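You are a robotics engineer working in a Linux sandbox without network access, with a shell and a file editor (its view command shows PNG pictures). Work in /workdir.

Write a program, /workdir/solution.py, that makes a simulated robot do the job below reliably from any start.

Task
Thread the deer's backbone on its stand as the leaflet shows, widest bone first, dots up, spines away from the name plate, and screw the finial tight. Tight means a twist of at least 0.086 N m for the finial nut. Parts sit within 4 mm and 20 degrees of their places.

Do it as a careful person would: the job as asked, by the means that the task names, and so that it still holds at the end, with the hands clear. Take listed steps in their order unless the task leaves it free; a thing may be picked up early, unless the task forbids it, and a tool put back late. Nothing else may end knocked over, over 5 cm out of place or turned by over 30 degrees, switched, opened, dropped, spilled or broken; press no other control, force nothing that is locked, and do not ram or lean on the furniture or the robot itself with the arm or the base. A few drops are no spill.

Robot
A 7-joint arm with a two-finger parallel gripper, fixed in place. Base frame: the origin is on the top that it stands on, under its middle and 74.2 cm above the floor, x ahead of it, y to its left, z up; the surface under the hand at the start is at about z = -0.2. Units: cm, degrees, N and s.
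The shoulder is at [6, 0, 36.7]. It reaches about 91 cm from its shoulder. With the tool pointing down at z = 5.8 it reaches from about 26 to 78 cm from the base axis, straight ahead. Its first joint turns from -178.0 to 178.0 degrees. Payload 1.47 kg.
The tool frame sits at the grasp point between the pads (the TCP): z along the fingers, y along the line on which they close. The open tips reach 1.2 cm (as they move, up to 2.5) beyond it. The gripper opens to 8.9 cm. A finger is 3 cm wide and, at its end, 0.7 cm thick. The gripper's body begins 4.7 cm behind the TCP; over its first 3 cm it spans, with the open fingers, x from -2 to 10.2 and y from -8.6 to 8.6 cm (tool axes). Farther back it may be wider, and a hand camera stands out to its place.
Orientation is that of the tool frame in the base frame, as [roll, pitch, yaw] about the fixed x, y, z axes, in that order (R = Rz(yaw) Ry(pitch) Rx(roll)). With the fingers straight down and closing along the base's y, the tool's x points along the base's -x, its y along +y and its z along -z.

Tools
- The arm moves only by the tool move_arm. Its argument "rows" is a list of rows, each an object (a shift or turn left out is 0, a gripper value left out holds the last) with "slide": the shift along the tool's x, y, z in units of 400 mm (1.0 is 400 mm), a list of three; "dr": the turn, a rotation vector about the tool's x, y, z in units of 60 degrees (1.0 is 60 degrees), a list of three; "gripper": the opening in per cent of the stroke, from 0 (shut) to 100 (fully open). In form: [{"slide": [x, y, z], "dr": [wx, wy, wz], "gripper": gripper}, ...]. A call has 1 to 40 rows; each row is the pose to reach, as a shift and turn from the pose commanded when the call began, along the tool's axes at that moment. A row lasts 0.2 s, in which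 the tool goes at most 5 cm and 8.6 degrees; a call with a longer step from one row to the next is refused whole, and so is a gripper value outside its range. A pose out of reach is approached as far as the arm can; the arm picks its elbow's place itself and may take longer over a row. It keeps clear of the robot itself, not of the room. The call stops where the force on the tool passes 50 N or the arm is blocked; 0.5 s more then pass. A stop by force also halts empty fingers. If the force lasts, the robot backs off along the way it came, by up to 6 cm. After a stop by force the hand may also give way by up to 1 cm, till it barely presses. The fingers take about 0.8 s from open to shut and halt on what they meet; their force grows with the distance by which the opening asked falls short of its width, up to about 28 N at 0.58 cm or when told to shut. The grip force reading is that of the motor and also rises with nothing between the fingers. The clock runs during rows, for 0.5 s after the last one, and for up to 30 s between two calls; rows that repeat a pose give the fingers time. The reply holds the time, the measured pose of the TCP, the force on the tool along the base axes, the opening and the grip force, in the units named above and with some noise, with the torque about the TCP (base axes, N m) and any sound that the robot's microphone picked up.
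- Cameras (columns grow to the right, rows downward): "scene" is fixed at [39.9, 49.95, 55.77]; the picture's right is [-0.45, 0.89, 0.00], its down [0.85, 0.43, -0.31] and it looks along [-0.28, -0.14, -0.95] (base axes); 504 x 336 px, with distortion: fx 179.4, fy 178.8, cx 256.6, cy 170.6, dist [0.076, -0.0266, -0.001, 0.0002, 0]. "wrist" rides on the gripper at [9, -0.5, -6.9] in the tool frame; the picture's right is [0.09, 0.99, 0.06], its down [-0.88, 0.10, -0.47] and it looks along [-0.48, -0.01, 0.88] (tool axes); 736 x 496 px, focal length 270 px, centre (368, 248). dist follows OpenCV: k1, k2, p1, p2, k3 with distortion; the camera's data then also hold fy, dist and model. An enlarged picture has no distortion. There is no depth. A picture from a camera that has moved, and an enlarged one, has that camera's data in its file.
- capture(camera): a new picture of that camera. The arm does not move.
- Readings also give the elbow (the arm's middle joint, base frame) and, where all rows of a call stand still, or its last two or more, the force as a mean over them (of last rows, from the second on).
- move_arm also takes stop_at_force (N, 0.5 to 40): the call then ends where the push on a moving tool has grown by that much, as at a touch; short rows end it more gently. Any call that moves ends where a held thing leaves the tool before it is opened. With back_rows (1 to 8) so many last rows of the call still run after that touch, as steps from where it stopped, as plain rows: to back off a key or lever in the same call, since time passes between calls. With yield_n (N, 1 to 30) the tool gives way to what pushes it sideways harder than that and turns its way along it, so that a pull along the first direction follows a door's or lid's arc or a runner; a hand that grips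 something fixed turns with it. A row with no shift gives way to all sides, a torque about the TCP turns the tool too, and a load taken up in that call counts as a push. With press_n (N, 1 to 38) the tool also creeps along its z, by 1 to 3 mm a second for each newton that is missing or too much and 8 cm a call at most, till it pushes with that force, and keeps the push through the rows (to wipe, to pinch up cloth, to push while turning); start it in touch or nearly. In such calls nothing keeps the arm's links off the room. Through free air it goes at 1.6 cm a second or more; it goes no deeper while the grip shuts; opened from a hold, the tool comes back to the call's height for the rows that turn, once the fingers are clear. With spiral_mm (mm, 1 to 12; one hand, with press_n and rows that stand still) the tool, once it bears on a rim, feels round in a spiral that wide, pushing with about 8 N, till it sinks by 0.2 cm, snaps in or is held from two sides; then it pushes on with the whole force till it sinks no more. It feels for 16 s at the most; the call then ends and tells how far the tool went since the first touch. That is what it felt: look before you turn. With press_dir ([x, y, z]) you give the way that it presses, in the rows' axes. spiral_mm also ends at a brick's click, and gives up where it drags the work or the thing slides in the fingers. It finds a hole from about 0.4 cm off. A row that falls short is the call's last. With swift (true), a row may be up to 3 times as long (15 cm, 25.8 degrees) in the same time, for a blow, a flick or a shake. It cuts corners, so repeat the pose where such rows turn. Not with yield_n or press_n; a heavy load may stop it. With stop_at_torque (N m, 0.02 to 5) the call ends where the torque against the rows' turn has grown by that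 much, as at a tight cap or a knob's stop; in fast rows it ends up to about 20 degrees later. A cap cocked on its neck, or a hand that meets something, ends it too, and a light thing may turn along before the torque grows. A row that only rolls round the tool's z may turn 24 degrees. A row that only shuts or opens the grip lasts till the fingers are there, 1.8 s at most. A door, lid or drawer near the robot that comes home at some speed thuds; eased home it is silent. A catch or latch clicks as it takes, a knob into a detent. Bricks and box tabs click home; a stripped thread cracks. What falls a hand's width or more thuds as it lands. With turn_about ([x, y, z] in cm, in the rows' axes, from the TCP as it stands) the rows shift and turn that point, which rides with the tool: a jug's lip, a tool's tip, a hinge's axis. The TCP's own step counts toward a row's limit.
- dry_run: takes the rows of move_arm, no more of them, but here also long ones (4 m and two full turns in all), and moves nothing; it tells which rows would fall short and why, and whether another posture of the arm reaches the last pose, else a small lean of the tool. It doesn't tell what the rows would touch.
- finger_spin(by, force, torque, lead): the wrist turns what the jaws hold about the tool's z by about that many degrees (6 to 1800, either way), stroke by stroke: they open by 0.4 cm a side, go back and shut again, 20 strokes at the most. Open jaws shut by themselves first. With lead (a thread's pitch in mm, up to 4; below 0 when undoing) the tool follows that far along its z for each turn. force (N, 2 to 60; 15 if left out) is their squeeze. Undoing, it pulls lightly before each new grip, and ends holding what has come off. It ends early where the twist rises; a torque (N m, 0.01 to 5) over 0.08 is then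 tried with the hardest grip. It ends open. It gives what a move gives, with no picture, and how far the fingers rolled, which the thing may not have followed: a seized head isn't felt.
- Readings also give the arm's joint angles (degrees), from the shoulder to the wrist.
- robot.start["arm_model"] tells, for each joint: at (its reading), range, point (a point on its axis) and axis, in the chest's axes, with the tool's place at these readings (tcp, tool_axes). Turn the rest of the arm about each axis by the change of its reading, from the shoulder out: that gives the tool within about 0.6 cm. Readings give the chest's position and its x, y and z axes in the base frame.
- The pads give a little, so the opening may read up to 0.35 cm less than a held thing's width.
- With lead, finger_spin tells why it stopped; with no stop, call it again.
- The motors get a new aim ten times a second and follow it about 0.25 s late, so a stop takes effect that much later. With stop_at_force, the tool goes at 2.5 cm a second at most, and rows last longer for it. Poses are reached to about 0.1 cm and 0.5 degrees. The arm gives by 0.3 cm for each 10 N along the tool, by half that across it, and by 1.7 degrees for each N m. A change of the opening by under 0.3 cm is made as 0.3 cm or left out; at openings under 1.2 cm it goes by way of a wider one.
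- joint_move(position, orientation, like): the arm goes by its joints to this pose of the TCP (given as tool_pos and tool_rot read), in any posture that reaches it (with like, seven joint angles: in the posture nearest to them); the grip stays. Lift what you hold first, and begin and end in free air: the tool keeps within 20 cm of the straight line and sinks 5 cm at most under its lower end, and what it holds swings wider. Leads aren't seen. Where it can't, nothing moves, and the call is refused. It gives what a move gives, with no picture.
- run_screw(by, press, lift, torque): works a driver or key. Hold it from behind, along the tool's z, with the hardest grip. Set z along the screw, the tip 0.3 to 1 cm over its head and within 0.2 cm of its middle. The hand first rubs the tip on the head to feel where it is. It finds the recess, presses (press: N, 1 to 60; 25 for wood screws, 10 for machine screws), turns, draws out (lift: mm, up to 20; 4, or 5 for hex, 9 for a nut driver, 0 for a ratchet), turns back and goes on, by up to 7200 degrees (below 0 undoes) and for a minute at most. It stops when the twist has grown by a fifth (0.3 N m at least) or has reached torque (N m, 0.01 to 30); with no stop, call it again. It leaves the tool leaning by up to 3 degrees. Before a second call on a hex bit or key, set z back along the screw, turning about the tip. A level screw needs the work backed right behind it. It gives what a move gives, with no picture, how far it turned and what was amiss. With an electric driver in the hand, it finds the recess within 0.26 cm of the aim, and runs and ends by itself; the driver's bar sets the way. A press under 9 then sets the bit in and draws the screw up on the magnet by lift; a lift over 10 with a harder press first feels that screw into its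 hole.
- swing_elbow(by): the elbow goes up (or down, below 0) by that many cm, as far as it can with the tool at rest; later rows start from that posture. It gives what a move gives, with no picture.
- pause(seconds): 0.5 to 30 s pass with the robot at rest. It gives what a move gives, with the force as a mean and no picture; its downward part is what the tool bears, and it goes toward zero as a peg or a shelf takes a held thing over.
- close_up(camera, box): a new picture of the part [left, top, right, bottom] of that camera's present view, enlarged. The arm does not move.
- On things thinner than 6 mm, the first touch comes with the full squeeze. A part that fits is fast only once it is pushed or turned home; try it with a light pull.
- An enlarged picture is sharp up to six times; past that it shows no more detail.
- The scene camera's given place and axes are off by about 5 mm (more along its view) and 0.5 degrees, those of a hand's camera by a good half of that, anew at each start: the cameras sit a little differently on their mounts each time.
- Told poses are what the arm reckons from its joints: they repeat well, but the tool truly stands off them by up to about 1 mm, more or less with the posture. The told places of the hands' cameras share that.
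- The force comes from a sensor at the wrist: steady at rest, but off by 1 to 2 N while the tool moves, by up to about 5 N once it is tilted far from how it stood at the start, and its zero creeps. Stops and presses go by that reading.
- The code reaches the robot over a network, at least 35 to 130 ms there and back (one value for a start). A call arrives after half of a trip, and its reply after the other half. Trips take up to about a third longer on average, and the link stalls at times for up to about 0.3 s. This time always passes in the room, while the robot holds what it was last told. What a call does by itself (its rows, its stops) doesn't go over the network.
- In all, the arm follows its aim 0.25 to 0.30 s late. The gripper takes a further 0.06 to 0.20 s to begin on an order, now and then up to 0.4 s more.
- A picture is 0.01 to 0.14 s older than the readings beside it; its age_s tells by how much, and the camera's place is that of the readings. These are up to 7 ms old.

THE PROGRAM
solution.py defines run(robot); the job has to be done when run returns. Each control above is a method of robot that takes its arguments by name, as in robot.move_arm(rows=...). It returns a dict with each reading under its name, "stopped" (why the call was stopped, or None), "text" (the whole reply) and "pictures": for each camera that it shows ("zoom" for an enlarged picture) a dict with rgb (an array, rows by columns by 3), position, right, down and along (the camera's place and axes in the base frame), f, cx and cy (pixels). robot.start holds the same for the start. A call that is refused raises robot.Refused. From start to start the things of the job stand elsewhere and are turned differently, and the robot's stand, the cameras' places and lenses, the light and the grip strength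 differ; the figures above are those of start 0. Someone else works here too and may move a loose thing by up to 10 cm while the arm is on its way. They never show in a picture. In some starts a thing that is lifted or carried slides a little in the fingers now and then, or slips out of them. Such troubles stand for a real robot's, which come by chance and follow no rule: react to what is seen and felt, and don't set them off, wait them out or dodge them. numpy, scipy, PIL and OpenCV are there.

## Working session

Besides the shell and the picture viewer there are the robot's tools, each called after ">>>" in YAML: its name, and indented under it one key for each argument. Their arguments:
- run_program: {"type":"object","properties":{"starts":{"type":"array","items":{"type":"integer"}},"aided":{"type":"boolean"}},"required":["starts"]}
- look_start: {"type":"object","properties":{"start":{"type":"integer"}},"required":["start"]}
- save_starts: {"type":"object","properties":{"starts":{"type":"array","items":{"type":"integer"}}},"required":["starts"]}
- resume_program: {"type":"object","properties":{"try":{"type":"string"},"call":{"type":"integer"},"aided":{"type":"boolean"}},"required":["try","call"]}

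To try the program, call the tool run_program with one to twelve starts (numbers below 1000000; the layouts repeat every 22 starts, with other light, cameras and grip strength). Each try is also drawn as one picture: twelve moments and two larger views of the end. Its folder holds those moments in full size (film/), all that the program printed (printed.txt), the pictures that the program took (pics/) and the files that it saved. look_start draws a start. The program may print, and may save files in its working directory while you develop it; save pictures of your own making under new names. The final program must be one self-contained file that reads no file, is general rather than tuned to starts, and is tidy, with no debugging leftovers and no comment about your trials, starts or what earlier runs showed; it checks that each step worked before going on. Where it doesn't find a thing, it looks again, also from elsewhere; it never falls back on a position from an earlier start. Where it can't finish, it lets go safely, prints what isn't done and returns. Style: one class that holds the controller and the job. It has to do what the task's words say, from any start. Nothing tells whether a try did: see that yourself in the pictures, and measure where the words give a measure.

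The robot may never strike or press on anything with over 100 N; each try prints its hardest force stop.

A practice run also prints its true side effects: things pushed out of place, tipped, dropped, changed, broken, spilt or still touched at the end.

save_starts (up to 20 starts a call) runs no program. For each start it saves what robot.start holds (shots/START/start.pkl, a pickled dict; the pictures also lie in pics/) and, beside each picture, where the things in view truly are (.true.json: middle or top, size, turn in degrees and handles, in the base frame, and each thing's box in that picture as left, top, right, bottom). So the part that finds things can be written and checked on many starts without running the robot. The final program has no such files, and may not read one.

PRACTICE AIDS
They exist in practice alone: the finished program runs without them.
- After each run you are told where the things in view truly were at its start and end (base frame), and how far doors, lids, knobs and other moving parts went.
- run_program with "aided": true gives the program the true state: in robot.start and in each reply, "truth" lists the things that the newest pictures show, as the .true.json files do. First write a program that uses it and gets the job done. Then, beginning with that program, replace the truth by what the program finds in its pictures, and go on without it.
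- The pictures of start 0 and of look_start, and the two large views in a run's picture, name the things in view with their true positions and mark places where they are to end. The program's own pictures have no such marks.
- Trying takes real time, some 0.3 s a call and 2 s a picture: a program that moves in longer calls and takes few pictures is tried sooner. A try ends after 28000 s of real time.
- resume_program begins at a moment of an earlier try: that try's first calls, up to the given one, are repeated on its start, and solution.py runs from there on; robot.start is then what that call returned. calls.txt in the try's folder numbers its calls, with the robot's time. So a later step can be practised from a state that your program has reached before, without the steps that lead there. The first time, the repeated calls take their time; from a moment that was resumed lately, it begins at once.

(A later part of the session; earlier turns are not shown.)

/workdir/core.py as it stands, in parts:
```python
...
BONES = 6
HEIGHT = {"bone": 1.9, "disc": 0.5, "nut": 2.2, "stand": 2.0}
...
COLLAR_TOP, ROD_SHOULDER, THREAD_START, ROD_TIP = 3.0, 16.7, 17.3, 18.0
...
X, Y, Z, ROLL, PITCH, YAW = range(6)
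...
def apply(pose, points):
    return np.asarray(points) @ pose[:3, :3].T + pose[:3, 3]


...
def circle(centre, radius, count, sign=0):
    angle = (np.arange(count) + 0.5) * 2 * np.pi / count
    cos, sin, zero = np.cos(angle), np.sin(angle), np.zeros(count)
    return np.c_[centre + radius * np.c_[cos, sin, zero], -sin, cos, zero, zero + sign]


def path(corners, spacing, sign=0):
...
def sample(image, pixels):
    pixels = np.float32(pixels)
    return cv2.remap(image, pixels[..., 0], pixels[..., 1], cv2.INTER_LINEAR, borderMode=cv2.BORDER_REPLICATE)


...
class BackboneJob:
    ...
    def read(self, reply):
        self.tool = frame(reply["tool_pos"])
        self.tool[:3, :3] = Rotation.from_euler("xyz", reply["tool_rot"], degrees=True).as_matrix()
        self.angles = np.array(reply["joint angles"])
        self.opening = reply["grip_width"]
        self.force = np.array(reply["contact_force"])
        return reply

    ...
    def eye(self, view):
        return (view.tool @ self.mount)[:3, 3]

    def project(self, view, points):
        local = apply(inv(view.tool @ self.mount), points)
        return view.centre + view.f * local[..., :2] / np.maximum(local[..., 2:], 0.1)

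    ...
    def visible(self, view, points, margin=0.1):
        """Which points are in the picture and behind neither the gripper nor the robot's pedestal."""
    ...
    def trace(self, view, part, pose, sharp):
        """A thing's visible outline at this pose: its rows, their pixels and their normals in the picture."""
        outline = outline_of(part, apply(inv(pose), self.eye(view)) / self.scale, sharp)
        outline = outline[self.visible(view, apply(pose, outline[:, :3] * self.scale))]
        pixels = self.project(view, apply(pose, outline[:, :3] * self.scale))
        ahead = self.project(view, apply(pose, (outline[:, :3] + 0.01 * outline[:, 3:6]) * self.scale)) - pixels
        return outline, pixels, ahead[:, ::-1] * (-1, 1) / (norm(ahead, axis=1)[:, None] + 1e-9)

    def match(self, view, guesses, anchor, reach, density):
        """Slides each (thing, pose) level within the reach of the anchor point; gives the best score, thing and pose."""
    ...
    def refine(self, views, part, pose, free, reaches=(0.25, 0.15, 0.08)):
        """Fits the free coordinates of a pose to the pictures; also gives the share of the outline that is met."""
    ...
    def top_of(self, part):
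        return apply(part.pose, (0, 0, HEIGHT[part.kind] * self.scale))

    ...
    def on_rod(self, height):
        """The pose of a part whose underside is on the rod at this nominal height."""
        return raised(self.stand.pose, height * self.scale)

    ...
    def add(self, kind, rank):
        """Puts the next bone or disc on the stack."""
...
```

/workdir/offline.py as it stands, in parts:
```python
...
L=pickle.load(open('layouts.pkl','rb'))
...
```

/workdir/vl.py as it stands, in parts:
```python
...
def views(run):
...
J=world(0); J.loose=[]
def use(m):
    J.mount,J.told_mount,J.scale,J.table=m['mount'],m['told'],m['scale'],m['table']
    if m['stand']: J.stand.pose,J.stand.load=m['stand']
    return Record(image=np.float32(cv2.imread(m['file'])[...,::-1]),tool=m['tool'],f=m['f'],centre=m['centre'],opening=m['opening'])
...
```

```bash
cd /workdir && cat dev.py build.sh ed.py tr.sh sm.sh ev.sh
```

```text
# ================= development wrapper =================
import time, pickle, traceback, os
np.set_printoptions(precision=2, suppress=True, linewidth=200)
def P(T): return f"{T[:3,3]} yaw {heading_of(T[:2,0]):.1f} tilt {tilt_of(T):.1f}"
class Spy:
    def __init__(s, r): s.r=r; s.start=r.start; s.Refused=r.Refused; s.n=0; s.pic=0; s.truth=r.start.get('truth'); s.clock=0; s.f=open('trace.txt','w')
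    def log(s,*a): print(*a,file=s.f); s.f.flush()
    def __getattr__(s, name):
        def call(**kw):
            try: r=getattr(s.r,name)(**kw)
            except s.Refused as e: s.log('   REFUSED',name,{k:v for k,v in kw.items() if k!='rows'},e); raise
            s.n+=1; s.truth=r.get('truth',s.truth); s.clock=r.get('clock',s.clock)
            if r.get('pictures'): s.pic+=1
            if name not in('capture','close_up'):
                known=('clock','tool_pos','tool_rot','contact_force','torque','grip_width','grip_force','joint angles','elbow','joints allow','chest')
                extra=[l for l in r['text'].split('\n') if not l.startswith(known)]
                s.log(f"   #{s.n} t{r.get('clock')} {name}",len(kw.get('rows',[])) or '',{k:v for k,v in kw.items() if k not in('rows','position','orientation','like')} or '',r.get('tool_pos'),'F',r.get('contact_force'),'Tz',r.get('torque',[0]*3)[2],'w',r.get('grip_width'),r.get('grip_force'),*(['q',np.round(r['joint angles']).astype(int)] if name=='joint_move' else []),'STOP '+str(r['stopped']) if r.get('stopped') else '',extra or '')
            return r
        return call
class Dev(BackboneJob):
    k=0
    def log(s,*a): s.robot.log(*a)
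    def view_of(s,p):
        v=super().view_of(p); v.n=s.robot.n; v.pic=s.robot.pic
        with open('views.pkl','ab') as f: pickle.dump(dict(n=v.n,pic=v.pic,tool=v.tool,f=v.f,centre=v.centre,opening=v.opening,mount=s.mount,told=s.told_mount,scale=s.scale,table=s.table,stand=s.stand and (s.stand.pose,s.stand.load),held=s.held and (s.held.kind,s.held.rank,s.held.in_hand)),f)
        return v
    def refine(s,views,part,pose,free,*a,**k):
        out,q=super().refine(views,part,pose,free,*a,**k)
        s.log(f'  refine {part.kind} pic{[v.pic for v in views]} q{q:.2f}',P(out),'d',(out-pose)[:3,3])
        if DRAW:
          for v in views:
            im=np.clip(v.image[...,::-1]*1.2,0,255).astype(np.uint8).copy()
            for p in s.trace(v,part,out,False)[1]: cv2.circle(im,tuple(int(a) for a in np.round(p*8)),10,(255,0,255),-1,cv2.LINE_AA,3)
            cv2.putText(im,f'q{q:.2f}',(600,30),0,1,(0,255,255),2); cv2.imwrite(f'o{v.pic:03d}_{part.kind}.jpg',im)
        return out,q
    def match(s,view,guesses,anchor,*a):
        r=super().match(view,guesses,anchor,*a); s.log(f'  match {r[1].kind} pic{view.pic} score {r[0]:.2f}',r[2][:3,3]); return r
    def spot(s):
        r=super().spot(); s.log('spot pic',s.lens.pic,[(k,p[:2].round().tolist()) for k,p in r],'leaflet',s.leaflet is not None and P(s.leaflet))
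        cv2.imwrite('map.png',np.uint8(np.dstack([s.paper,s.mat,s.paper&~s.mat]))[::-1]*255); return r
    def adjust(s,x):
        r=super().adjust(x); e=inv(s.told_mount)@s.mount; s.log('adjust',r,len(x),'mount',e[:3,3],turn_of(e),'scale %.4f table %.3f'%(s.scale,s.table))
        for p in s.loose+[s.stand]: s.log('    ',p.kind,p.rank,P(p.pose))
        return r
    def measure_held(s,*a):
        r=super().measure_held(*a); s.log('held',r,s.held and (s.held.in_hand[:3,3].round(3).tolist(),'axis',np.degrees(s.held.in_hand[:2,2]))); return r
def wrap(name):
    def f(s,*a,**k):
        d=lambda x:(f'{x.kind}{getattr(x,"rank","")} '+(P(x.pose) if hasattr(x,'pose') else '') if isinstance(x,Record) and hasattr(x,'kind') else f'[{len(x)}]' if isinstance(x,list) else P(x) if isinstance(x,np.ndarray) and x.shape==(4,4) else '' if callable(x) or isinstance(x,Record) else str(x))
        if name not in QUIET: s.log('>',name,*map(d,a))
        t=time.time(); r=getattr(BackboneJob,name)(s,*a,**k); s.log('<',name,d(r),'(%.1fs)'%(time.time()-t)); return r
    setattr(Dev,name,f)
QUIET='inspect reachable lowest_height sees_name_plate is_seated locate_rod'.split()
for n in QUIET+'survey calibrate find_front pick fetch thread add screw_finial set_down lift lead_bone lead_disc shake_down check_stand line_up start_finial tighten review spin'.split():
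    if hasattr(BackboneJob,n): wrap(n)
DRAW=True
RESUME=None
def stepwrap(name):
    inner=getattr(Dev,name)
    def f(s,*a):
        s.k+=1
        if RESUME and s.k<RESUME[1]: return
        if RESUME and s.k==RESUME[1]: s.__dict__.update(pickle.load(open(f'/workdir/runs/{RESUME[0]}/state{s.k}.pkl','rb')))
        if RESUME and s.k==RESUME[1]: s.wanted=([each for rank in range(BONES) for each in (("disc", 0), ("bone", rank))][1:] + [("nut", 0)])[s.k-2:]
        st={k:v for k,v in s.__dict__.items() if k!='robot'}
        if s.k>1:
            for p in s.loose+[s.stand]+s.dismissed: p.view=None
            st['lens']=Record(**{**s.lens.__dict__,'image':np.zeros(s.lens.image.shape[:2]+(0,))})
            pickle.dump(st,open(f'state{s.k}.pkl','wb')); s.log(f'=== STEP {s.k} after call {s.robot.n}')
        return inner(s,*a)
    setattr(Dev,name,f)
for n in 'prepare add screw_finial'.split(): stepwrap(n)
SKIP=False
DROPS=None   # function(rng) -> {step: [hooks]}
def _grip(s,o): s.last_grip=o; return BackboneJob.grip(s,o)
Dev.grip=_grip
PLAN={}
def drop(s,why):
    s.log('!!! DROP',why,s.held.kind,P(s.tool@s.held.in_hand)); g=s.last_grip; s.grip(s.opening+0.9); s.grip(g)
    v=s.close_view(np.r_[(s.tool@s.held.in_hand)[:2,3],0],14); cv2.imwrite(f'drop{s.k}_{why}.jpg',np.uint8(s.wide_view().image[...,::-1]))
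def dropwrap(name,hook):
    inner=getattr(Dev,name)
    def f(s,*a):
        todo=PLAN.get(s.k)
        if todo and s.held:
            if todo[0]==hook: drop(s,todo.pop(0))
            elif hook=='low' and todo[0]=='mid':
                goal=s.tool.copy(); goal[:3,3]=(goal[:3,3]*.7+s.rod_view_pose(0)[:3,3]*.3); goal[2,3]=15; s.travel(goal); drop(s,todo.pop(0))
            elif hook=='tip' and name=='line_up': pass
        r=inner(s,*a)
        if todo and s.held and name=='line_up' and todo[0]=='tip' and r: drop(s,todo.pop(0))
        return r
    setattr(Dev,name,f)
dropwrap('check_stand','low'); dropwrap('locate_rod','stand'); dropwrap('line_up','none')
def run(robot):
    if SKIP: Dev.tighten=lambda s:(_ for _ in ()).throw(RuntimeError('SKIPPED the spinning'))
    t=time.time(); spy=Spy(robot)
    if DROPS: PLAN.update(DROPS(np.random.default_rng(int(robot.start['pictures']['wrist']['rgb'].sum()) if 'wrist' in robot.start.get('pictures',{}) else 0))); print(PLAN)
    try: Dev(spy).run()
    except Exception: print(traceback.format_exc()[-900:])
    print('real %.0f s'%(time.time()-t))
#!/bin/bash
# build.sh [run step]
cd /workdir; cat core.py dev.py > solution.py
[ -n "$1" ] && echo "RESUME=('$1',$2)" >> solution.py && grep "=== STEP $2 " runs/$1/trace.txt
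python3 -c "import solution"
class Ed:
    def __init__(s,f='core.py'): s.f=f; s.s=open(f).read()
    def __enter__(s): return s
    def __exit__(s,t,*a):
        if t is None: open(s.f,'w').write(s.s)
    def sub(s,old,new,cnt=1):
        assert old in s.s,old
        s.s=s.s.replace(old,new,cnt)
    def between(s,a,b,new):
        i=s.s.index(a); k=s.s.index(b,i); s.s=s.s[:i]+new+s.s[k:]
#!/bin/bash
# tr.sh run[_startN] step [laststep] : condensed trace
r=$(ls -d /workdir/runs/$1 /workdir/runs/$1_* 2>/dev/null | head -1); e=${3:-$2}
sed -n "/=== STEP $2 /,/=== STEP $((e+1)) /p" $r/trace.txt | grep -v -e "^  match" -e "refine stand" -e "reachable" | sed -e "s/\['mean force[^']*'\]*//" -e "s/'stop_at_force'/sf/" -e "s/move_arm/mv/" -e "s/; the commanded pose.*//" -e 's/ tilt 0.0//' | cut -c1-${W:-170}
#!/bin/bash
# sm.sh RUNNO : the unusual events of each try
for d in /workdir/runs/$1*; do echo "## $(basename $d)"; awk '/^=== STEP/{s=$3} /DROP|STOP|heard|REFUSED|held False|^< (line_up|lead_bone|lead_disc|is_seated|pick|locate_rod|survey|tighten|start_finial) False|^> set_down|^> survey|^> shake/{l=$0; sub(/; the commanded.*/,"",l); sub(/\{.position.*\}/,"",l); sub(/the force on the tool changed.*/,"force",l); sub(/\[.mean force[^\]]*\]./,"",l); sub(/ \([0-9.]*s\)/,"",l); gsub(/ +/," ",l); print s": "substr(l,1,200)}' $d/trace.txt | uniq -c | sed 's/^ *1 //' | head -${N:-25}; done
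#!/bin/bash
# ev.sh run step : decisions after a drop
W=${W:-130} ./tr.sh $1 $2 | sed -n "/${3:-DROP}/,\$p" | grep -e DROP -e "^> pick" -e "^< review" -e "^< inspect [bdn]" -e "^< lift" -e "^> survey" -e "^> set_down" -e STOP -e "^held" -e REFUSED -e heard | sed 's/ ([0-9.]*s)//' | uniq | head -${N:-30}
```

```bash
cd /workdir && ls runs keep; du -sh runs keep; df -h . | tail -1; cat vl.py offline.py mc.py; cat t1.py
```

```text
keep:
005_start23
006_start23
013_start14
014_start14
014_start17
014_start18
016_start14
021_start0
021_start1
021_start2
021_start3
021_start4
021_start5
023_start13
core_v1.py
core_v2.py
core_v3.py
he23.pkl

runs:
004_start1
005_start23
006_start23
007_start14
008_start14
009_start14
010_start14
011_start14
012_start14
013_start14
014_start14
014_start17
014_start18
015_start14
016_start14
017_start14
018_start14
019_start14
020_start18
021_start0
021_start1
021_start2
021_start3
021_start4
021_start5
022_start10
022_start11
022_start12
022_start4
022_start6
022_start7
022_start8
022_start9
023_start13
023_start15
023_start16
023_start17
023_start18
023_start19
023_start20
023_start21
023_start4
023_start6
3.2G	runs
1.3G	keep
/dev/vda        252G  7.0G   75G   9% /
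from offline import *
import glob,os
np.set_printoptions(precision=2,suppress=True,linewidth=200)
def views(run):
    d=(glob.glob(f'keep/{run}')+glob.glob(f'runs/{run}')+glob.glob(f'keep/{run}_*')+glob.glob(f'runs/{run}_*'))[0]; out={}
    files={int(os.path.basename(f).split('_')[0]):f for f in sorted(glob.glob(d+'/pics/*.png')) if 'scene' not in f}
    order=[files[k] for k in sorted(files) if k>0]
    with open(d+'/views.pkl','rb') as f:
        while True:
            try: m=pickle.load(f)
            except EOFError: break
            m['file']=order[m['pic']-1] if m['pic']<=len(order) else None; out[m['pic']]=m
    return out
J=world(0); J.loose=[]
def use(m):
    J.mount,J.told_mount,J.scale,J.table=m['mount'],m['told'],m['scale'],m['table']
    if m['stand']: J.stand.pose,J.stand.load=m['stand']
    return Record(image=np.float32(cv2.imread(m['file'])[...,::-1]),tool=m['tool'],f=m['f'],centre=m['centre'],opening=m['opening'])
def overlay(v,part,pose,text='',sharp=False):
    im=np.uint8(255*(v.image[...,::-1]/255)**0.7).copy()
    for p in J.trace(v,part,pose,sharp)[1]: cv2.circle(im,tuple(int(a) for a in np.round(p*8)),10,(255,0,255),-1,cv2.LINE_AA,3)
    cv2.putText(im,text,(10,30),0,.9,(0,255,255),2); return im
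def sheet(ims,cols,w,name='v/a.png'):
    ims=[cv2.resize(i,(w,w*496//736),interpolation=cv2.INTER_AREA) for i in ims]
    while len(ims)%cols: ims.append(ims[0]*0)
    cv2.imwrite(name,np.vstack([np.hstack(ims[i:i+cols]) for i in range(0,len(ims),cols)]))
import pickle, numpy as np, importlib, core
from core import *
np.set_printoptions(precision=1,suppress=True,linewidth=200)
L=pickle.load(open('layouts.pkl','rb'))
NAMES='red orange yellow green blue purple'.split()
class Fake:
    class Refused(Exception): pass
    def __init__(s,k): s.start=pickle.load(open(f'shots/{k}/start.pkl','rb'))
    def capture(s,camera): return s.start
def world(k):
    j=BackboneJob(Fake(k)); v=L[k]; v=list(v.values()) if isinstance(v,dict) else v
    st=[t for t in v if 'stand' in t['name']][0]; j.table=st['foot_top_z'][0]; j.scale=st['size'][2]/18
    j.stand=Record(kind='stand',rank=0,load=0,pose=frame((*st['centre'][:2],j.table),(0,0,st['yaw'])))
    for t in v:
        n=t['name']; c=np.array(t['centre'][:2])
        if 'leaflet' in n: j.leaf=t; j.leaflet=frame((*(c-toward(t['yaw']+90)*t['size'][1]/2),j.table),(0,0,t['yaw']))
        if 'board' in n: j.board=t
        if 'vertebra' in n:
            r=NAMES.index(n.split('-')[0]); p=Record(kind='bone',rank=r,pose=frame((*(c-toward(t['yaw']+90)*(1.4-.05*r)*j.scale),j.table),(0,0,t['yaw'])))
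        elif 'felt' in n: p=Record(kind='disc',rank=0,pose=frame((*c,j.table+1.7*j.scale),(0,0,t['yaw'])))
        elif 'nut' in n: p=Record(kind='nut',rank=0,pose=frame((*c,j.table)))
        else: continue
        p.roll=0; p.on_peg=p.kind=='disc'; p.quality=1
        if not any(apart(p.pose,q.pose)<2 for q in j.loose): j.loose.append(p)
    return j
if __name__=='__main__':
    for k in range(22):
        j=world(k); o=j.stand.pose[:2,3]-SHOULDER
        j.held=Record(kind='bone',rank=0,in_hand=inv(hand_frame((0,3.05*j.scale+1.5,2.8),-90)))
        qs=[j.posture(p) for p in (j.rod_view_pose(4.5),j.rod_view_pose(-4.5),j.threading_pose(18.5),j.threading_pose(4))]
        print(k,'r %.0f swivel %.0f'%(norm(o),(heading_of(-j.stand.pose[:2,1])-heading_of(o)+180)%360-180),*[None if q is None else (q[[1,2,6]].round().astype(int).tolist(),round(j.clearance(q,1,j.stand))) for q in qs])
    print(j.arm.limits)
from offline import *
import sys,time
from scipy.spatial import cKDTree
rng=np.random.default_rng(1)
mode=sys.argv[1]; N=int(sys.argv[2])
def free(j,p):
    s=apply(p.pose,solid_of(p.kind,p.rank)[::3]*j.scale)
    if box_distance(apply(inv(j.stand.pose),s)/j.scale,(-6.5,-5,-9),(6.5,5,9)).min()<.3: return False
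    if j.leaflet is not None and box_distance(apply(inv(j.leaflet),s),(-22,-.5,-9),(22,21,29)).min()<.3: return False
    if box_distance(apply(inv(frame((*j.board['centre'][:2],0),(0,0,j.board['yaw']))),s),(-12.5,-2.5,-9),(12.5,2.5,9)).min()<.3: return False
    t=cKDTree(s[:,:2])
    return all(q is p or q.kind=='disc' or apart(p.pose,q.pose)>12 or t.query(apply(q.pose,solid_of(q.kind,q.rank)[::3]*j.scale)[:,:2])[0].min()>.3 for q in j.loose)
bad=tot=0; T=0
for k in range(22):
    j=world(k)
    if not hasattr(j,'board'): continue
    allp=list(j.loose); out=[]
    for _ in range(N):
        r=rng.integers(6); p=[q for q in allp if (q.kind,q.rank)==('bone',r)]
        if not p: continue
        p=Record(**p[0].__dict__); j.stand.load=2.4*r
        if len(sys.argv)>3: p.kind=sys.argv[3]; p.rank=0; p.on_peg=False
        j.loose=[q for q in allp if q.kind!='bone' or q.rank>r]+[p]; home=p.pose
        for _ in range(50):
            if mode=='move': p.pose=frame((*toward(rng.uniform(0,360))*rng.uniform(4,10),0))@home@frame(turn=(0,0,rng.uniform(-20,20)))
            else: p.pose=frame((*(j.stand.pose[:2,3]+toward(rng.uniform(0,360))*rng.uniform(6,16)),j.table),(0,0,rng.uniform(0,360)))
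            if free(j,p): break
        else: continue
        t=time.time(); w=j.reachable(p,product([p.pose],j.grips_on(p,LEANS))); tot+=1; T=max(T,time.time()-t)
        if not w:
            bad+=1; l=apply(inv(j.stand.pose),p.pose[:3,3])[:2]; d=hasattr(j,'drags') and len(j.drags(p))
            out.append(f"r{r}@{p.pose[0,3]:.0f},{p.pose[1,3]:.0f}"+(f" st{l[0]:.0f},{l[1]:.0f}" if norm(l)<17 else f" R{norm(p.pose[:2,3]-SHOULDER):.0f}")+(' D' if d else ''))
    if out: print(k,' | '.join(out))
print(bad,tot,'max time %.1f'%T)
from offline import *
import time
for k in range(22):
    j=world(k); out=[]; t=time.time()
    for p in sorted(j.loose,key=lambda p:p.rank+(p.kind=='nut')*9+(p.kind=='bone')*.1):
        p.on_peg=p.kind=='disc'; j.stand.load={'bone':p.rank*2.4,'disc':11.5,'nut':13.9}[p.kind]
        j.loose=[q for q in j.loose if q is not p or p.kind=='disc']
        fit={"bone": j.grips_on(p, (0,))[:1], "nut": j.grips_on(p, (0,)), "disc": j.grips_on(p, (0,))}[p.kind]
        w=j.reachable(p,product([p.pose],fit))
        if w and w[0].cost<3: continue
        c=w and round(w[0].cost,1)
        g=j.grips_on(p,LEANS)[1:]; w=j.reachable(p,product([p.pose],g))
        out.append(f"{p.kind}{p.rank} r{norm(p.pose[:2,3]-SHOULDER):.0f} [{c or ''}] "+(f"L{180-tilt_of(w[0].grip.place):.0f} h{heading_of(w[0].grip.place[:2,0]):.0f} w{w[0].grip.width/j.scale:.1f} c{w[0].cost:.1f} g{j.clearance(j.posture(p.pose@w[0].grip.place),w[0].grip.opening,p):.1f}" if w else 'NONE'))
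    print(k,'%.0fs'%(time.time()-t),' | '.join(out))
```

```bash
cd /workdir && cat > t8.py <<'EOF'
from vl import *
import re,sys
order=[each for rank in range(BONES) for each in (("disc", 0), ("bone", rank))][1:] + [("nut", 0)]
def test(vs,kind,rank,seat):
    part=Record(kind=kind,rank=rank,pose=J.on_rod(seat)); out=[]
    for v in vs:
        pose=J.match(v,[(part,part.pose)],J.top_of(part),0.4,14)[2]
        pose,q=J.refine([v],part,pose,(X,Y,YAW)[:2+(kind=='bone')],(0.15,0.12,0.08))
        ring=apply(part.pose,circle((0,0,HEIGHT[kind] if kind!='nut' else 1.7),1.05,24)[:,:3]*J.scale); ring=ring[J.visible(v,ring)]
        b=np.median(sample(v.image,J.project(v,ring)[None]).mean(axis=2)) if len(ring) else -1
        out.append((q,*(inv(part.pose)@pose)[:2,3],b))
    return np.array(out)
res=[]
for run in sys.argv[1:]:
  for d in sorted(glob.glob(f'runs/{run}*')):
    V=views(os.path.basename(d)); L=open(d+'/trace.txt').read().split('\n'); step=0
    for i,l in enumerate(L):
        if l.startswith('=== STEP'): step=int(l.split()[2])
        if l.startswith('< is_seated True'):
            m=re.search(r'refine (\w+) pic\[(\d+), (\d+)\] q([\d.]+)',L[i-1])
            if not m: continue
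            vs=[use(V[int(m[k])]) for k in (2,3)]; kind,rank=order[step-2]; seat=COLLAR_TOP+J.stand.load
            t=test(vs,kind,rank,seat); f=test(vs,*order[step-1],seat+HEIGHT[kind]) if step<13 else None
            res.append((d,step,kind,float(m[4]),t,f))
pickle.dump(res,open('/tmp/seated.pkl','wb'))
for kind in('bone','disc','nut'):
    R=[r for r in res if r[2]==kind]
    if not R: continue
    T=np.array([r[4] for r in R]); F=np.array([r[5] for r in R if r[5] is not None])
    pc=lambda a:np.percentile(a,[0,5,50,95,100])
    print(kind,len(R),'joint q',pc([r[3] for r in R]),'\n true minq',pc(T[:,:,0].min(1)),'meanq',pc(T[:,:,0].mean(1)),'dy',pc(T[:,0,2]-T[:,1,2]),'off',pc(norm(T[:,:,1:3],axis=2).max(1)),'bright',pc(T[:,:,3]))
    if len(F): print(' false(next) minq',pc(F[:,:,0].min(1)),'meanq',pc(F[:,:,0].mean(1)),'dy',pc(F[:,0,2]-F[:,1,2]),'off',pc(norm(F[:,:,1:3],axis=2).max(1)))
EOF
time python3 t8.py 022 023
```

```text
bone 100 joint q [0.5  0.53 0.79 0.84 0.89] 
 true minq [0.72 0.74 0.8  0.85 0.86] meanq [0.75 0.77 0.81 0.86 0.88] dy [-0.08 -0.05  0.    0.11  0.18] off [0.03 0.03 0.06 0.14 0.25] bright [118.77 127.24 149.77 183.74 198.94]
 false(next) minq [0.26 0.3  0.38 0.49 0.52] meanq [0.3  0.33 0.4  0.52 0.53] dy [-0.43 -0.22  0.01  0.22  0.27] off [0.16 0.18 0.24 0.55 0.62]
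disc 85 joint q [0.53 0.59 0.77 0.86 0.87] 
 true minq [0.64 0.67 0.75 0.84 0.88] meanq [0.64 0.71 0.79 0.86 0.9 ] dy [-0.07 -0.04  0.    0.09  0.17] off [0.02 0.04 0.08 0.15 0.23] bright [37.13 42.88 51.87 60.65 75.63]
 false(next) minq [0.18 0.23 0.32 0.41 0.44] meanq [0.22 0.26 0.34 0.43 0.47] dy [-0.14 -0.1   0.    0.1   0.14] off [0.45 0.5  0.63 0.69 0.72]
real	0m36.198s
user	0m33.849s
sys	0m2.408s
```

```bash
cd /workdir && for d in runs/02[123]*; do echo -n "$(basename $d) "; grep "^adjust" $d/trace.txt | tr '\n' ' '; grep "refine tip" $d/trace.txt | awk '{gsub(/[\[\]]/," "); q=substr($6,2); if(NR%2==0){s=s" "q}} END{print s}'; done; grep "refine tip" runs/022_start4/trace.txt | head -30 | cut -c1-130
```

```text
021_start0 adjust True 5 mount [0.29 0.   0.21] [ 0.09 -0.14  0.16] scale 0.9667 table -0.233  0.83 0.84 0.85 0.75 0.78 0.80
021_start1 adjust True 7 mount [-0.18 -0.22 -0.06] [-0.14  0.09 -0.17] scale 0.9638 table -0.778  0.78 0.85 0.81 0.81 0.83 0.77
021_start2 adjust True 6 mount [-0.09 -0.15  0.04] [0.04 0.07 0.14] scale 0.9904 table -0.163  0.74 0.80 0.73 0.69 0.67 0.65 0.72
021_start3 adjust True 6 mount [-0.11 -0.01  0.58] [-0.2   0.12  0.42] scale 0.9722 table -0.699  0.73 0.80 0.79 0.71 0.71 0.68
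021_start4 adjust True 5 mount [ 0.5  -0.09 -0.22] [-0.07  0.08 -0.59] scale 0.9750 table -0.244  0.77 0.66 0.75 0.62
021_start5 adjust True 5 mount [-0.46  0.2   0.6 ] [ 0.01  0.44 -0.35] scale 0.9603 table -0.625  0.75 0.70 0.70 0.71 0.68 0.72
022_start10 adjust True 7 mount [ 0.21 -0.21 -0.3 ] [-0.43  0.03  0.26] scale 0.9819 table -0.146  0.64 0.63 0.61 0.69 0.64 0.66 0.69 0.62 0.62 0.61 0.68 0.75
022_start11 adjust True 7 mount [-0.38 -0.01 -0.17] [-0.3  -0.24  0.16] scale 0.9777 table -0.238  0.86 0.86 0.85 0.84 0.84 0.85 0.82 0.75 0.79 0.77 0.68 0.75
022_start12 adjust True 6 mount [0.   0.23 0.48] [-0.01 -0.04 -0.04] scale 0.9240 table -0.328  0.85 0.80 0.67 0.83 0.87 0.80 0.84 0.79 0.84 0.71 0.83 0.54 0.78
022_start4 adjust True 5 mount [ 0.36 -0.05 -0.07] [ 0.08  0.56 -0.98] scale 0.9662 table -0.236  0.76 0.74 0.68 0.69 0.71 0.72 0.73 0.68 0.49 0.58 0.54 0.63
022_start6 adjust True 5 mount [-0.14 -0.15 -0.49] [0.08 0.   0.24] scale 0.9242 table -0.101  0.80 0.83 0.79 0.82 0.83 0.83 0.78 0.61 0.80 0.68 0.78
022_start7 adjust True 7 mount [ 0.27 -0.2   0.27] [ 0.06 -0.14 -0.04] scale 0.9319 table -0.479  0.77 0.71 0.76 0.80 0.67 0.79 0.83 0.71 0.86 0.65 0.73 0.80
022_start8 adjust True 6 mount [ 0.06 -0.02 -0.14] [ 0.21  0.02 -0.21] scale 0.9673 table -0.868  0.81 0.79 0.76 0.81 0.84 0.82 0.80 0.75 0.77 0.66 0.76 0.85
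022_start9 adjust True 6 mount [ 0.14 -0.32 -0.26] [-0.09  0.26 -0.04] scale 0.9422 table -0.488  0.74 0.78 0.74 0.78 0.76 0.79 0.76 0.68 0.62 0.65 0.74 0.78
023_start13 adjust True 5 mount [ 0.11 -0.17 -0.05] [-0.02  0.14  0.02] scale 0.9351 table -0.774  0.82 0.83 0.81 0.81 0.81 0.82 0.83 0.67 0.81 0.74 0.80 0.75 0.69 0.64
023_start15 adjust True 6 mount [ 0.03 -0.07  0.35] [0.12 0.06 0.06] scale 0.9856 table -0.944  0.86 0.87 0.82 0.75 0.89 0.85 0.87 0.72 0.83 0.68 0.72 0.76 0.69 0.71
023_start16 adjust True 5 mount [-0.29 -0.07 -0.4 ] [ 0.25  0.55 -0.11] scale 0.9686 table -0.114  0.67 0.67 0.69 0.62 0.65 0.69 0.65 0.69 0.59 0.58 0.66 0.58 0.71
023_start17 adjust True 5 mount [0.04 0.03 0.06] [ 0.05  0.19 -0.15] scale 0.9385 table -0.173  0.77 0.84 0.80 0.82 0.75 0.75 0.73 0.71 0.70 0.58
023_start18 adjust True 6 mount [-0.01  0.06 -0.59] [ 0.17  0.01 -0.  ] scale 0.9438 table -0.382  0.82 0.81 0.80 0.83 0.84 0.77 0.75 0.64 0.76 0.78 0.81 0.82 0.75 0.79
023_start19 adjust True 6 mount [ 0.01 -0.   -0.34] [-0.15  0.13  0.16] scale 0.9483 table -0.783  0.86 0.81
023_start20 adjust True 6 mount [ 0.04 -0.06 -0.45] [-0.15 -0.32 -0.05] scale 0.9916 table -0.437  0.72 0.70 0.72 0.73 0.75 0.81 0.71 0.73 0.75 0.74 0.72 0.69 0.83 0.80
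023_start21 adjust True 7 mount [-0.12  0.05  0.1 ] [ 0.04 -0.2  -0.25] scale 0.9713 table -0.306  0.82 0.87 0.86 0.65 0.77 0.76 0.84 0.62 0.84 0.70 0.74 0.73 0.79 0.72
023_start4 adjust True 5 mount [ 0.51 -0.06  0.01] [ 0.16  0.01 -0.24] scale 0.9646 table -0.302  0.87 0.79 0.88 0.75 0.85 0.76 0.75 0.65 0.77 0.75 0.69 0.72 0.74 0.83 0.84
023_start6 adjust True 5 mount [-0.14 -0.14 -0.47] [0.09 0.02 0.15] scale 0.9226 table -0.099  0.80 0.83 0.85 0.84 0.84 0.75 0.74 0.66 0.85 0.69 0.73
  refine tip pic[52, 53] q0.76 [47.72 -4.45  0.  ] yaw -74.1 tilt 0.0 d [-0.05  0.06  0.24]
  refine tip pic[52, 53] q0.76 [47.72 -4.45  0.  ] yaw -74.1 tilt 0.0 d [ 0. -0.  0.]
  refine tip pic[61, 62] q0.76 [47.72 -4.46  0.02] yaw -74.1 tilt 0.0 d [0.02 0.04 0.02]
  refine tip pic[61, 62] q0.74 [47.72 -4.46  0.01] yaw -74.1 tilt 0.0 d [ 0. -0.  0.]
  refine tip pic[69, 70] q0.70 [47.73 -4.4   0.05] yaw -74.2 tilt 0.0 d [0.02 0.07 0.04]
  refine tip pic[69, 70] q0.68 [47.73 -4.4   0.02] yaw -74.2 tilt 0.0 d [ 0. -0.  0.]
  refine tip pic[78, 79] q0.70 [47.73 -4.43  0.03] yaw -74.1 tilt 0.0 d [0.02 0.07 0.01]
  refine tip pic[78, 79] q0.69 [47.73 -4.43  0.02] yaw -74.1 tilt 0.0 d [0. 0. 0.]
  refine tip pic[86, 87] q0.73 [47.75 -4.43 -0.04] yaw -74.1 tilt 0.0 d [ 0.05  0.07 -0.06]
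  refine tip pic[86, 87] q0.71 [47.75 -4.43  0.02] yaw -74.1 tilt 0.0 d [0. 0. 0.]
  refine tip pic[95, 96] q0.70 [47.71 -4.44  0.05] yaw -74.1 tilt 0.0 d [0.01 0.07 0.03]
  refine tip pic[95, 96] q0.72 [47.71 -4.44  0.02] yaw -74.1 tilt 0.0 d [0. 0. 0.]
  refine tip pic[103, 104] q0.66 [47.69 -4.45  0.18] yaw -74.2 tilt 0.0 d [-0.    0.07  0.15]
  refine tip pic[104, 105] q0.73 [47.65 -4.52 -0.13] yaw -74.2 tilt 0.0 d [ 0.02  0.08 -0.16]
  refine tip pic[104, 105] q0.70 [47.65 -4.52  0.02] yaw -74.2 tilt 0.0 d [ 0. -0.  0.]
  refine tip pic[113, 114] q0.68 [47.72 -4.44  0.08] yaw -74.1 tilt 0.0 d [0.02 0.07 0.06]
  refine tip pic[113, 114] q0.65 [47.72 -4.44  0.02] yaw -74.1 tilt 0.0 d [ 0. -0.  0.]
  refine tip pic[122, 123] q0.49 [47.67 -4.54 -0.12] yaw -74.3 tilt 0.0 d [-0.01 -0.01 -0.14]
  refine tip pic[122, 124] q0.53 [47.67 -4.44 -0.28] yaw -74.3 tilt 0.0 d [-0.03  0.1  -0.31]
  refine tip pic[122, 124] q0.58 [47.67 -4.43  0.02] yaw -74.3 tilt 0.0 d [0.   0.01 0.  ]
  refine tip pic[132, 133] q0.59 [47.7  -4.52 -0.17] yaw -73.9 tilt 0.0 d [-0.01 -0.02 -0.19]
  refine tip pic[132, 133] q0.54 [47.7  -4.53  0.01] yaw -73.9 tilt 0.0 d [-0. -0.  0.]
  refine tip pic[156, 157] q0.60 [47.73 -4.43 -0.02] yaw -73.9 tilt 0.0 d [ 0.03  0.07 -0.03]
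  refine tip pic[156, 157] q0.63 [47.73 -4.43  0.  ] yaw -73.9 tilt 0.0 d [ 0. -0.  0.]
```

```bash
cd /workdir && cat > t9.py <<'EOF'
from vl import *
import re,sys
for run in sys.argv[1:]:
  for d in sorted(glob.glob(f'runs/{run}*')):
    V=views(os.path.basename(d)); L=open(d+'/trace.txt').read().split('\n'); seen=set(); rows=[]
    for i,l in enumerate(L):
        m=re.search(r'refine tip pic\[(\d+), (\d+)\] q([\d.]+) \[([^\]]*)\]',l)
        if not m or int(m[1]) in seen or int(m[1])-1 in seen: continue
        seen.add(int(m[1])); S=[]
        for k in (0,1):
            v=use(V[int(m[1])+k]); tip=Record(kind='tip',load=J.stand.load); anchor=J.on_rod(ROD_TIP-.7)[:3,3]
            pose=J.match(v,[(tip,J.stand.pose)],anchor,.45,40)[2]
            pose,q=J.refine([v],tip,pose,(X,Y),(.1,.06,.04)); ray=J.eye(v)-anchor
            S.append((pose[:3,3],ray/ray[2],q))
        gap,spread=S[1][0]-S[0][0],S[1][1]-S[0][1]; rise=-gap@spread/(spread@spread)
        rows.append((S[0][2],S[1][2],norm(gap+rise*spread),pose[2,3]+rise-J.table,*((S[0][0]+S[1][0])/2+(J.table-pose[2,3])*(S[0][1]+S[1][1])/2)[:2],*map(float,m[4].split()[:2])))
    R=np.array(rows)
    print(os.path.basename(d),'qmin %.2f qmed %.2f'%(R[:,:2].min(),np.median(R[:,:2])),'res',np.percentile(R[:,2],[50,100]),'h',np.percentile(R[:,3],[0,50,100]),'step new',(100*norm(np.diff(R[:,4:6],axis=0),axis=1)).round().astype(int),'old',(100*norm(np.diff(R[:,6:8],axis=0),axis=1)).round().astype(int))
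EOF
time python3 t9.py 022 023
```

```text
022_start10 qmin 0.50 qmed 0.67 res [0.02 0.04] h [0.01 0.08 0.14] step new [3 2 4 1 1 1 2 1 1 0 1] old [3 1 4 1 4 1 1 1 3 3 1]
022_start11 qmin 0.61 qmed 0.84 res [0.01 0.03] h [0.05 0.11 0.15] step new [1 1 2 1 1 1 3 3 1 3 1] old [2 1 2 1 1 0 2 4 0 1 1]
022_start12 qmin 0.69 qmed 0.84 res [0.02 0.04] h [0.06 0.12 0.23] step new [2 1 2 2 3 2 1 1 1 0 3 3] old [3 2 1 2 3 3 3 0 2 2 4 2]
022_start4 qmin 0.60 qmed 0.73 res [0.13 0.15] h [0.01 0.12 0.19] step new [1 4 2 1 3 3 2 2 3 1] old [ 1  6  3  2  4  2  3 11  4  9]
022_start6 qmin 0.65 qmed 0.82 res [0.02 0.04] h [0.05 0.09 0.14] step new [1 1 1 0 1 1 0 0 1 2] old [1 1 3 2 2 2 1 0 1 1]
022_start7 qmin 0.66 qmed 0.80 res [0.03 0.07] h [0.04 0.1  0.14] step new [1 3 1 3 1 2 3 1 2 4 4] old [3 3 3 5 2 4 3 1 1 1 2]
022_start8 qmin 0.70 qmed 0.85 res [0.06 0.08] h [0.   0.11 0.27] step new [2 4 2 1 0 3 3 1 2 1 3] old [4 6 4 0 3 7 6 4 2 3 4]
022_start9 qmin 0.57 qmed 0.77 res [0.01 0.04] h [0.06 0.1  0.14] step new [2 3 2 0 3 2 1 1 1 1 1] old [2 2 2 1 3 1 1 2 1 1 0]
023_start13 qmin 0.72 qmed 0.83 res [0.03 0.05] h [0.02 0.11 0.2 ] step new [0 1 2 4 2 2 1 2 1 1 2 2 2] old [1 1 2 3 1 2 2 2 2 1 1 1 4]
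023_start15 qmin 0.63 qmed 0.85 res [0.01 0.05] h [0.02 0.11 0.17] step new [2 4 2 1 1 2 1 0 1 3 2 1 1] old [1 4 1 1 1 1 1 1 0 1 1 1 5]
023_start16 qmin 0.51 qmed 0.71 res [0.03 0.06] h [0.12 0.14 0.17] step new [0 2 3 2 1 2 1 1 1 1 1 3] old [1 1 4 1 1 2 1 1 0 1 1 3]
023_start17 qmin 0.62 qmed 0.80 res [0.01 0.05] h [0.1  0.13 0.18] step new [1 3 2 3 3 3 2 1 1] old [3 2 2 1 1 1 1 1 3]
023_start18 qmin 0.69 qmed 0.80 res [0.01 0.03] h [0.04 0.09 0.16] step new [2 2 1 0 2 1 1 0 0 3 2 1 1] old [2 2 3 2 3 1 1 1 2 1 1 1 1]
023_start19 qmin 0.75 qmed 0.87 res [0.01 0.01] h [0.07 0.09 0.12] step new [2] old [3]
023_start20 qmin 0.55 qmed 0.75 res [0.01 0.04] h [0.07 0.12 0.2 ] step new [1 3 3 1 2 2 2 2 4 3 1 0 2] old [1 3 2 1 2 5 2 1 2 1 2 2 3]
023_start21 qmin 0.62 qmed 0.81 res [0.01 0.03] h [0.01 0.08 0.15] step new [1 1 2 1 1 2 1 3 2 2 1 2 2] old [2 2 3 2 1 1 2 2 1 1 0 0 1]
023_start4 qmin 0.66 qmed 0.81 res [0.01 0.05] h [0.09 0.16 0.2 ] step new [2 2 3 3 1 1 0 1 2 1 0 2 3 2] old [1 0 2 3 1 4 3 1 2 1 1 4 6 3]
023_start6 qmin 0.60 qmed 0.82 res [0.01 0.09] h [0.07 0.11 0.15] step new [3 3 1 2 2 3 2 1 3 3] old [2 3 0 1 2 4 2 1 3 3]
real	0m31.350s
user	0m29.762s
sys	0m1.608s
```

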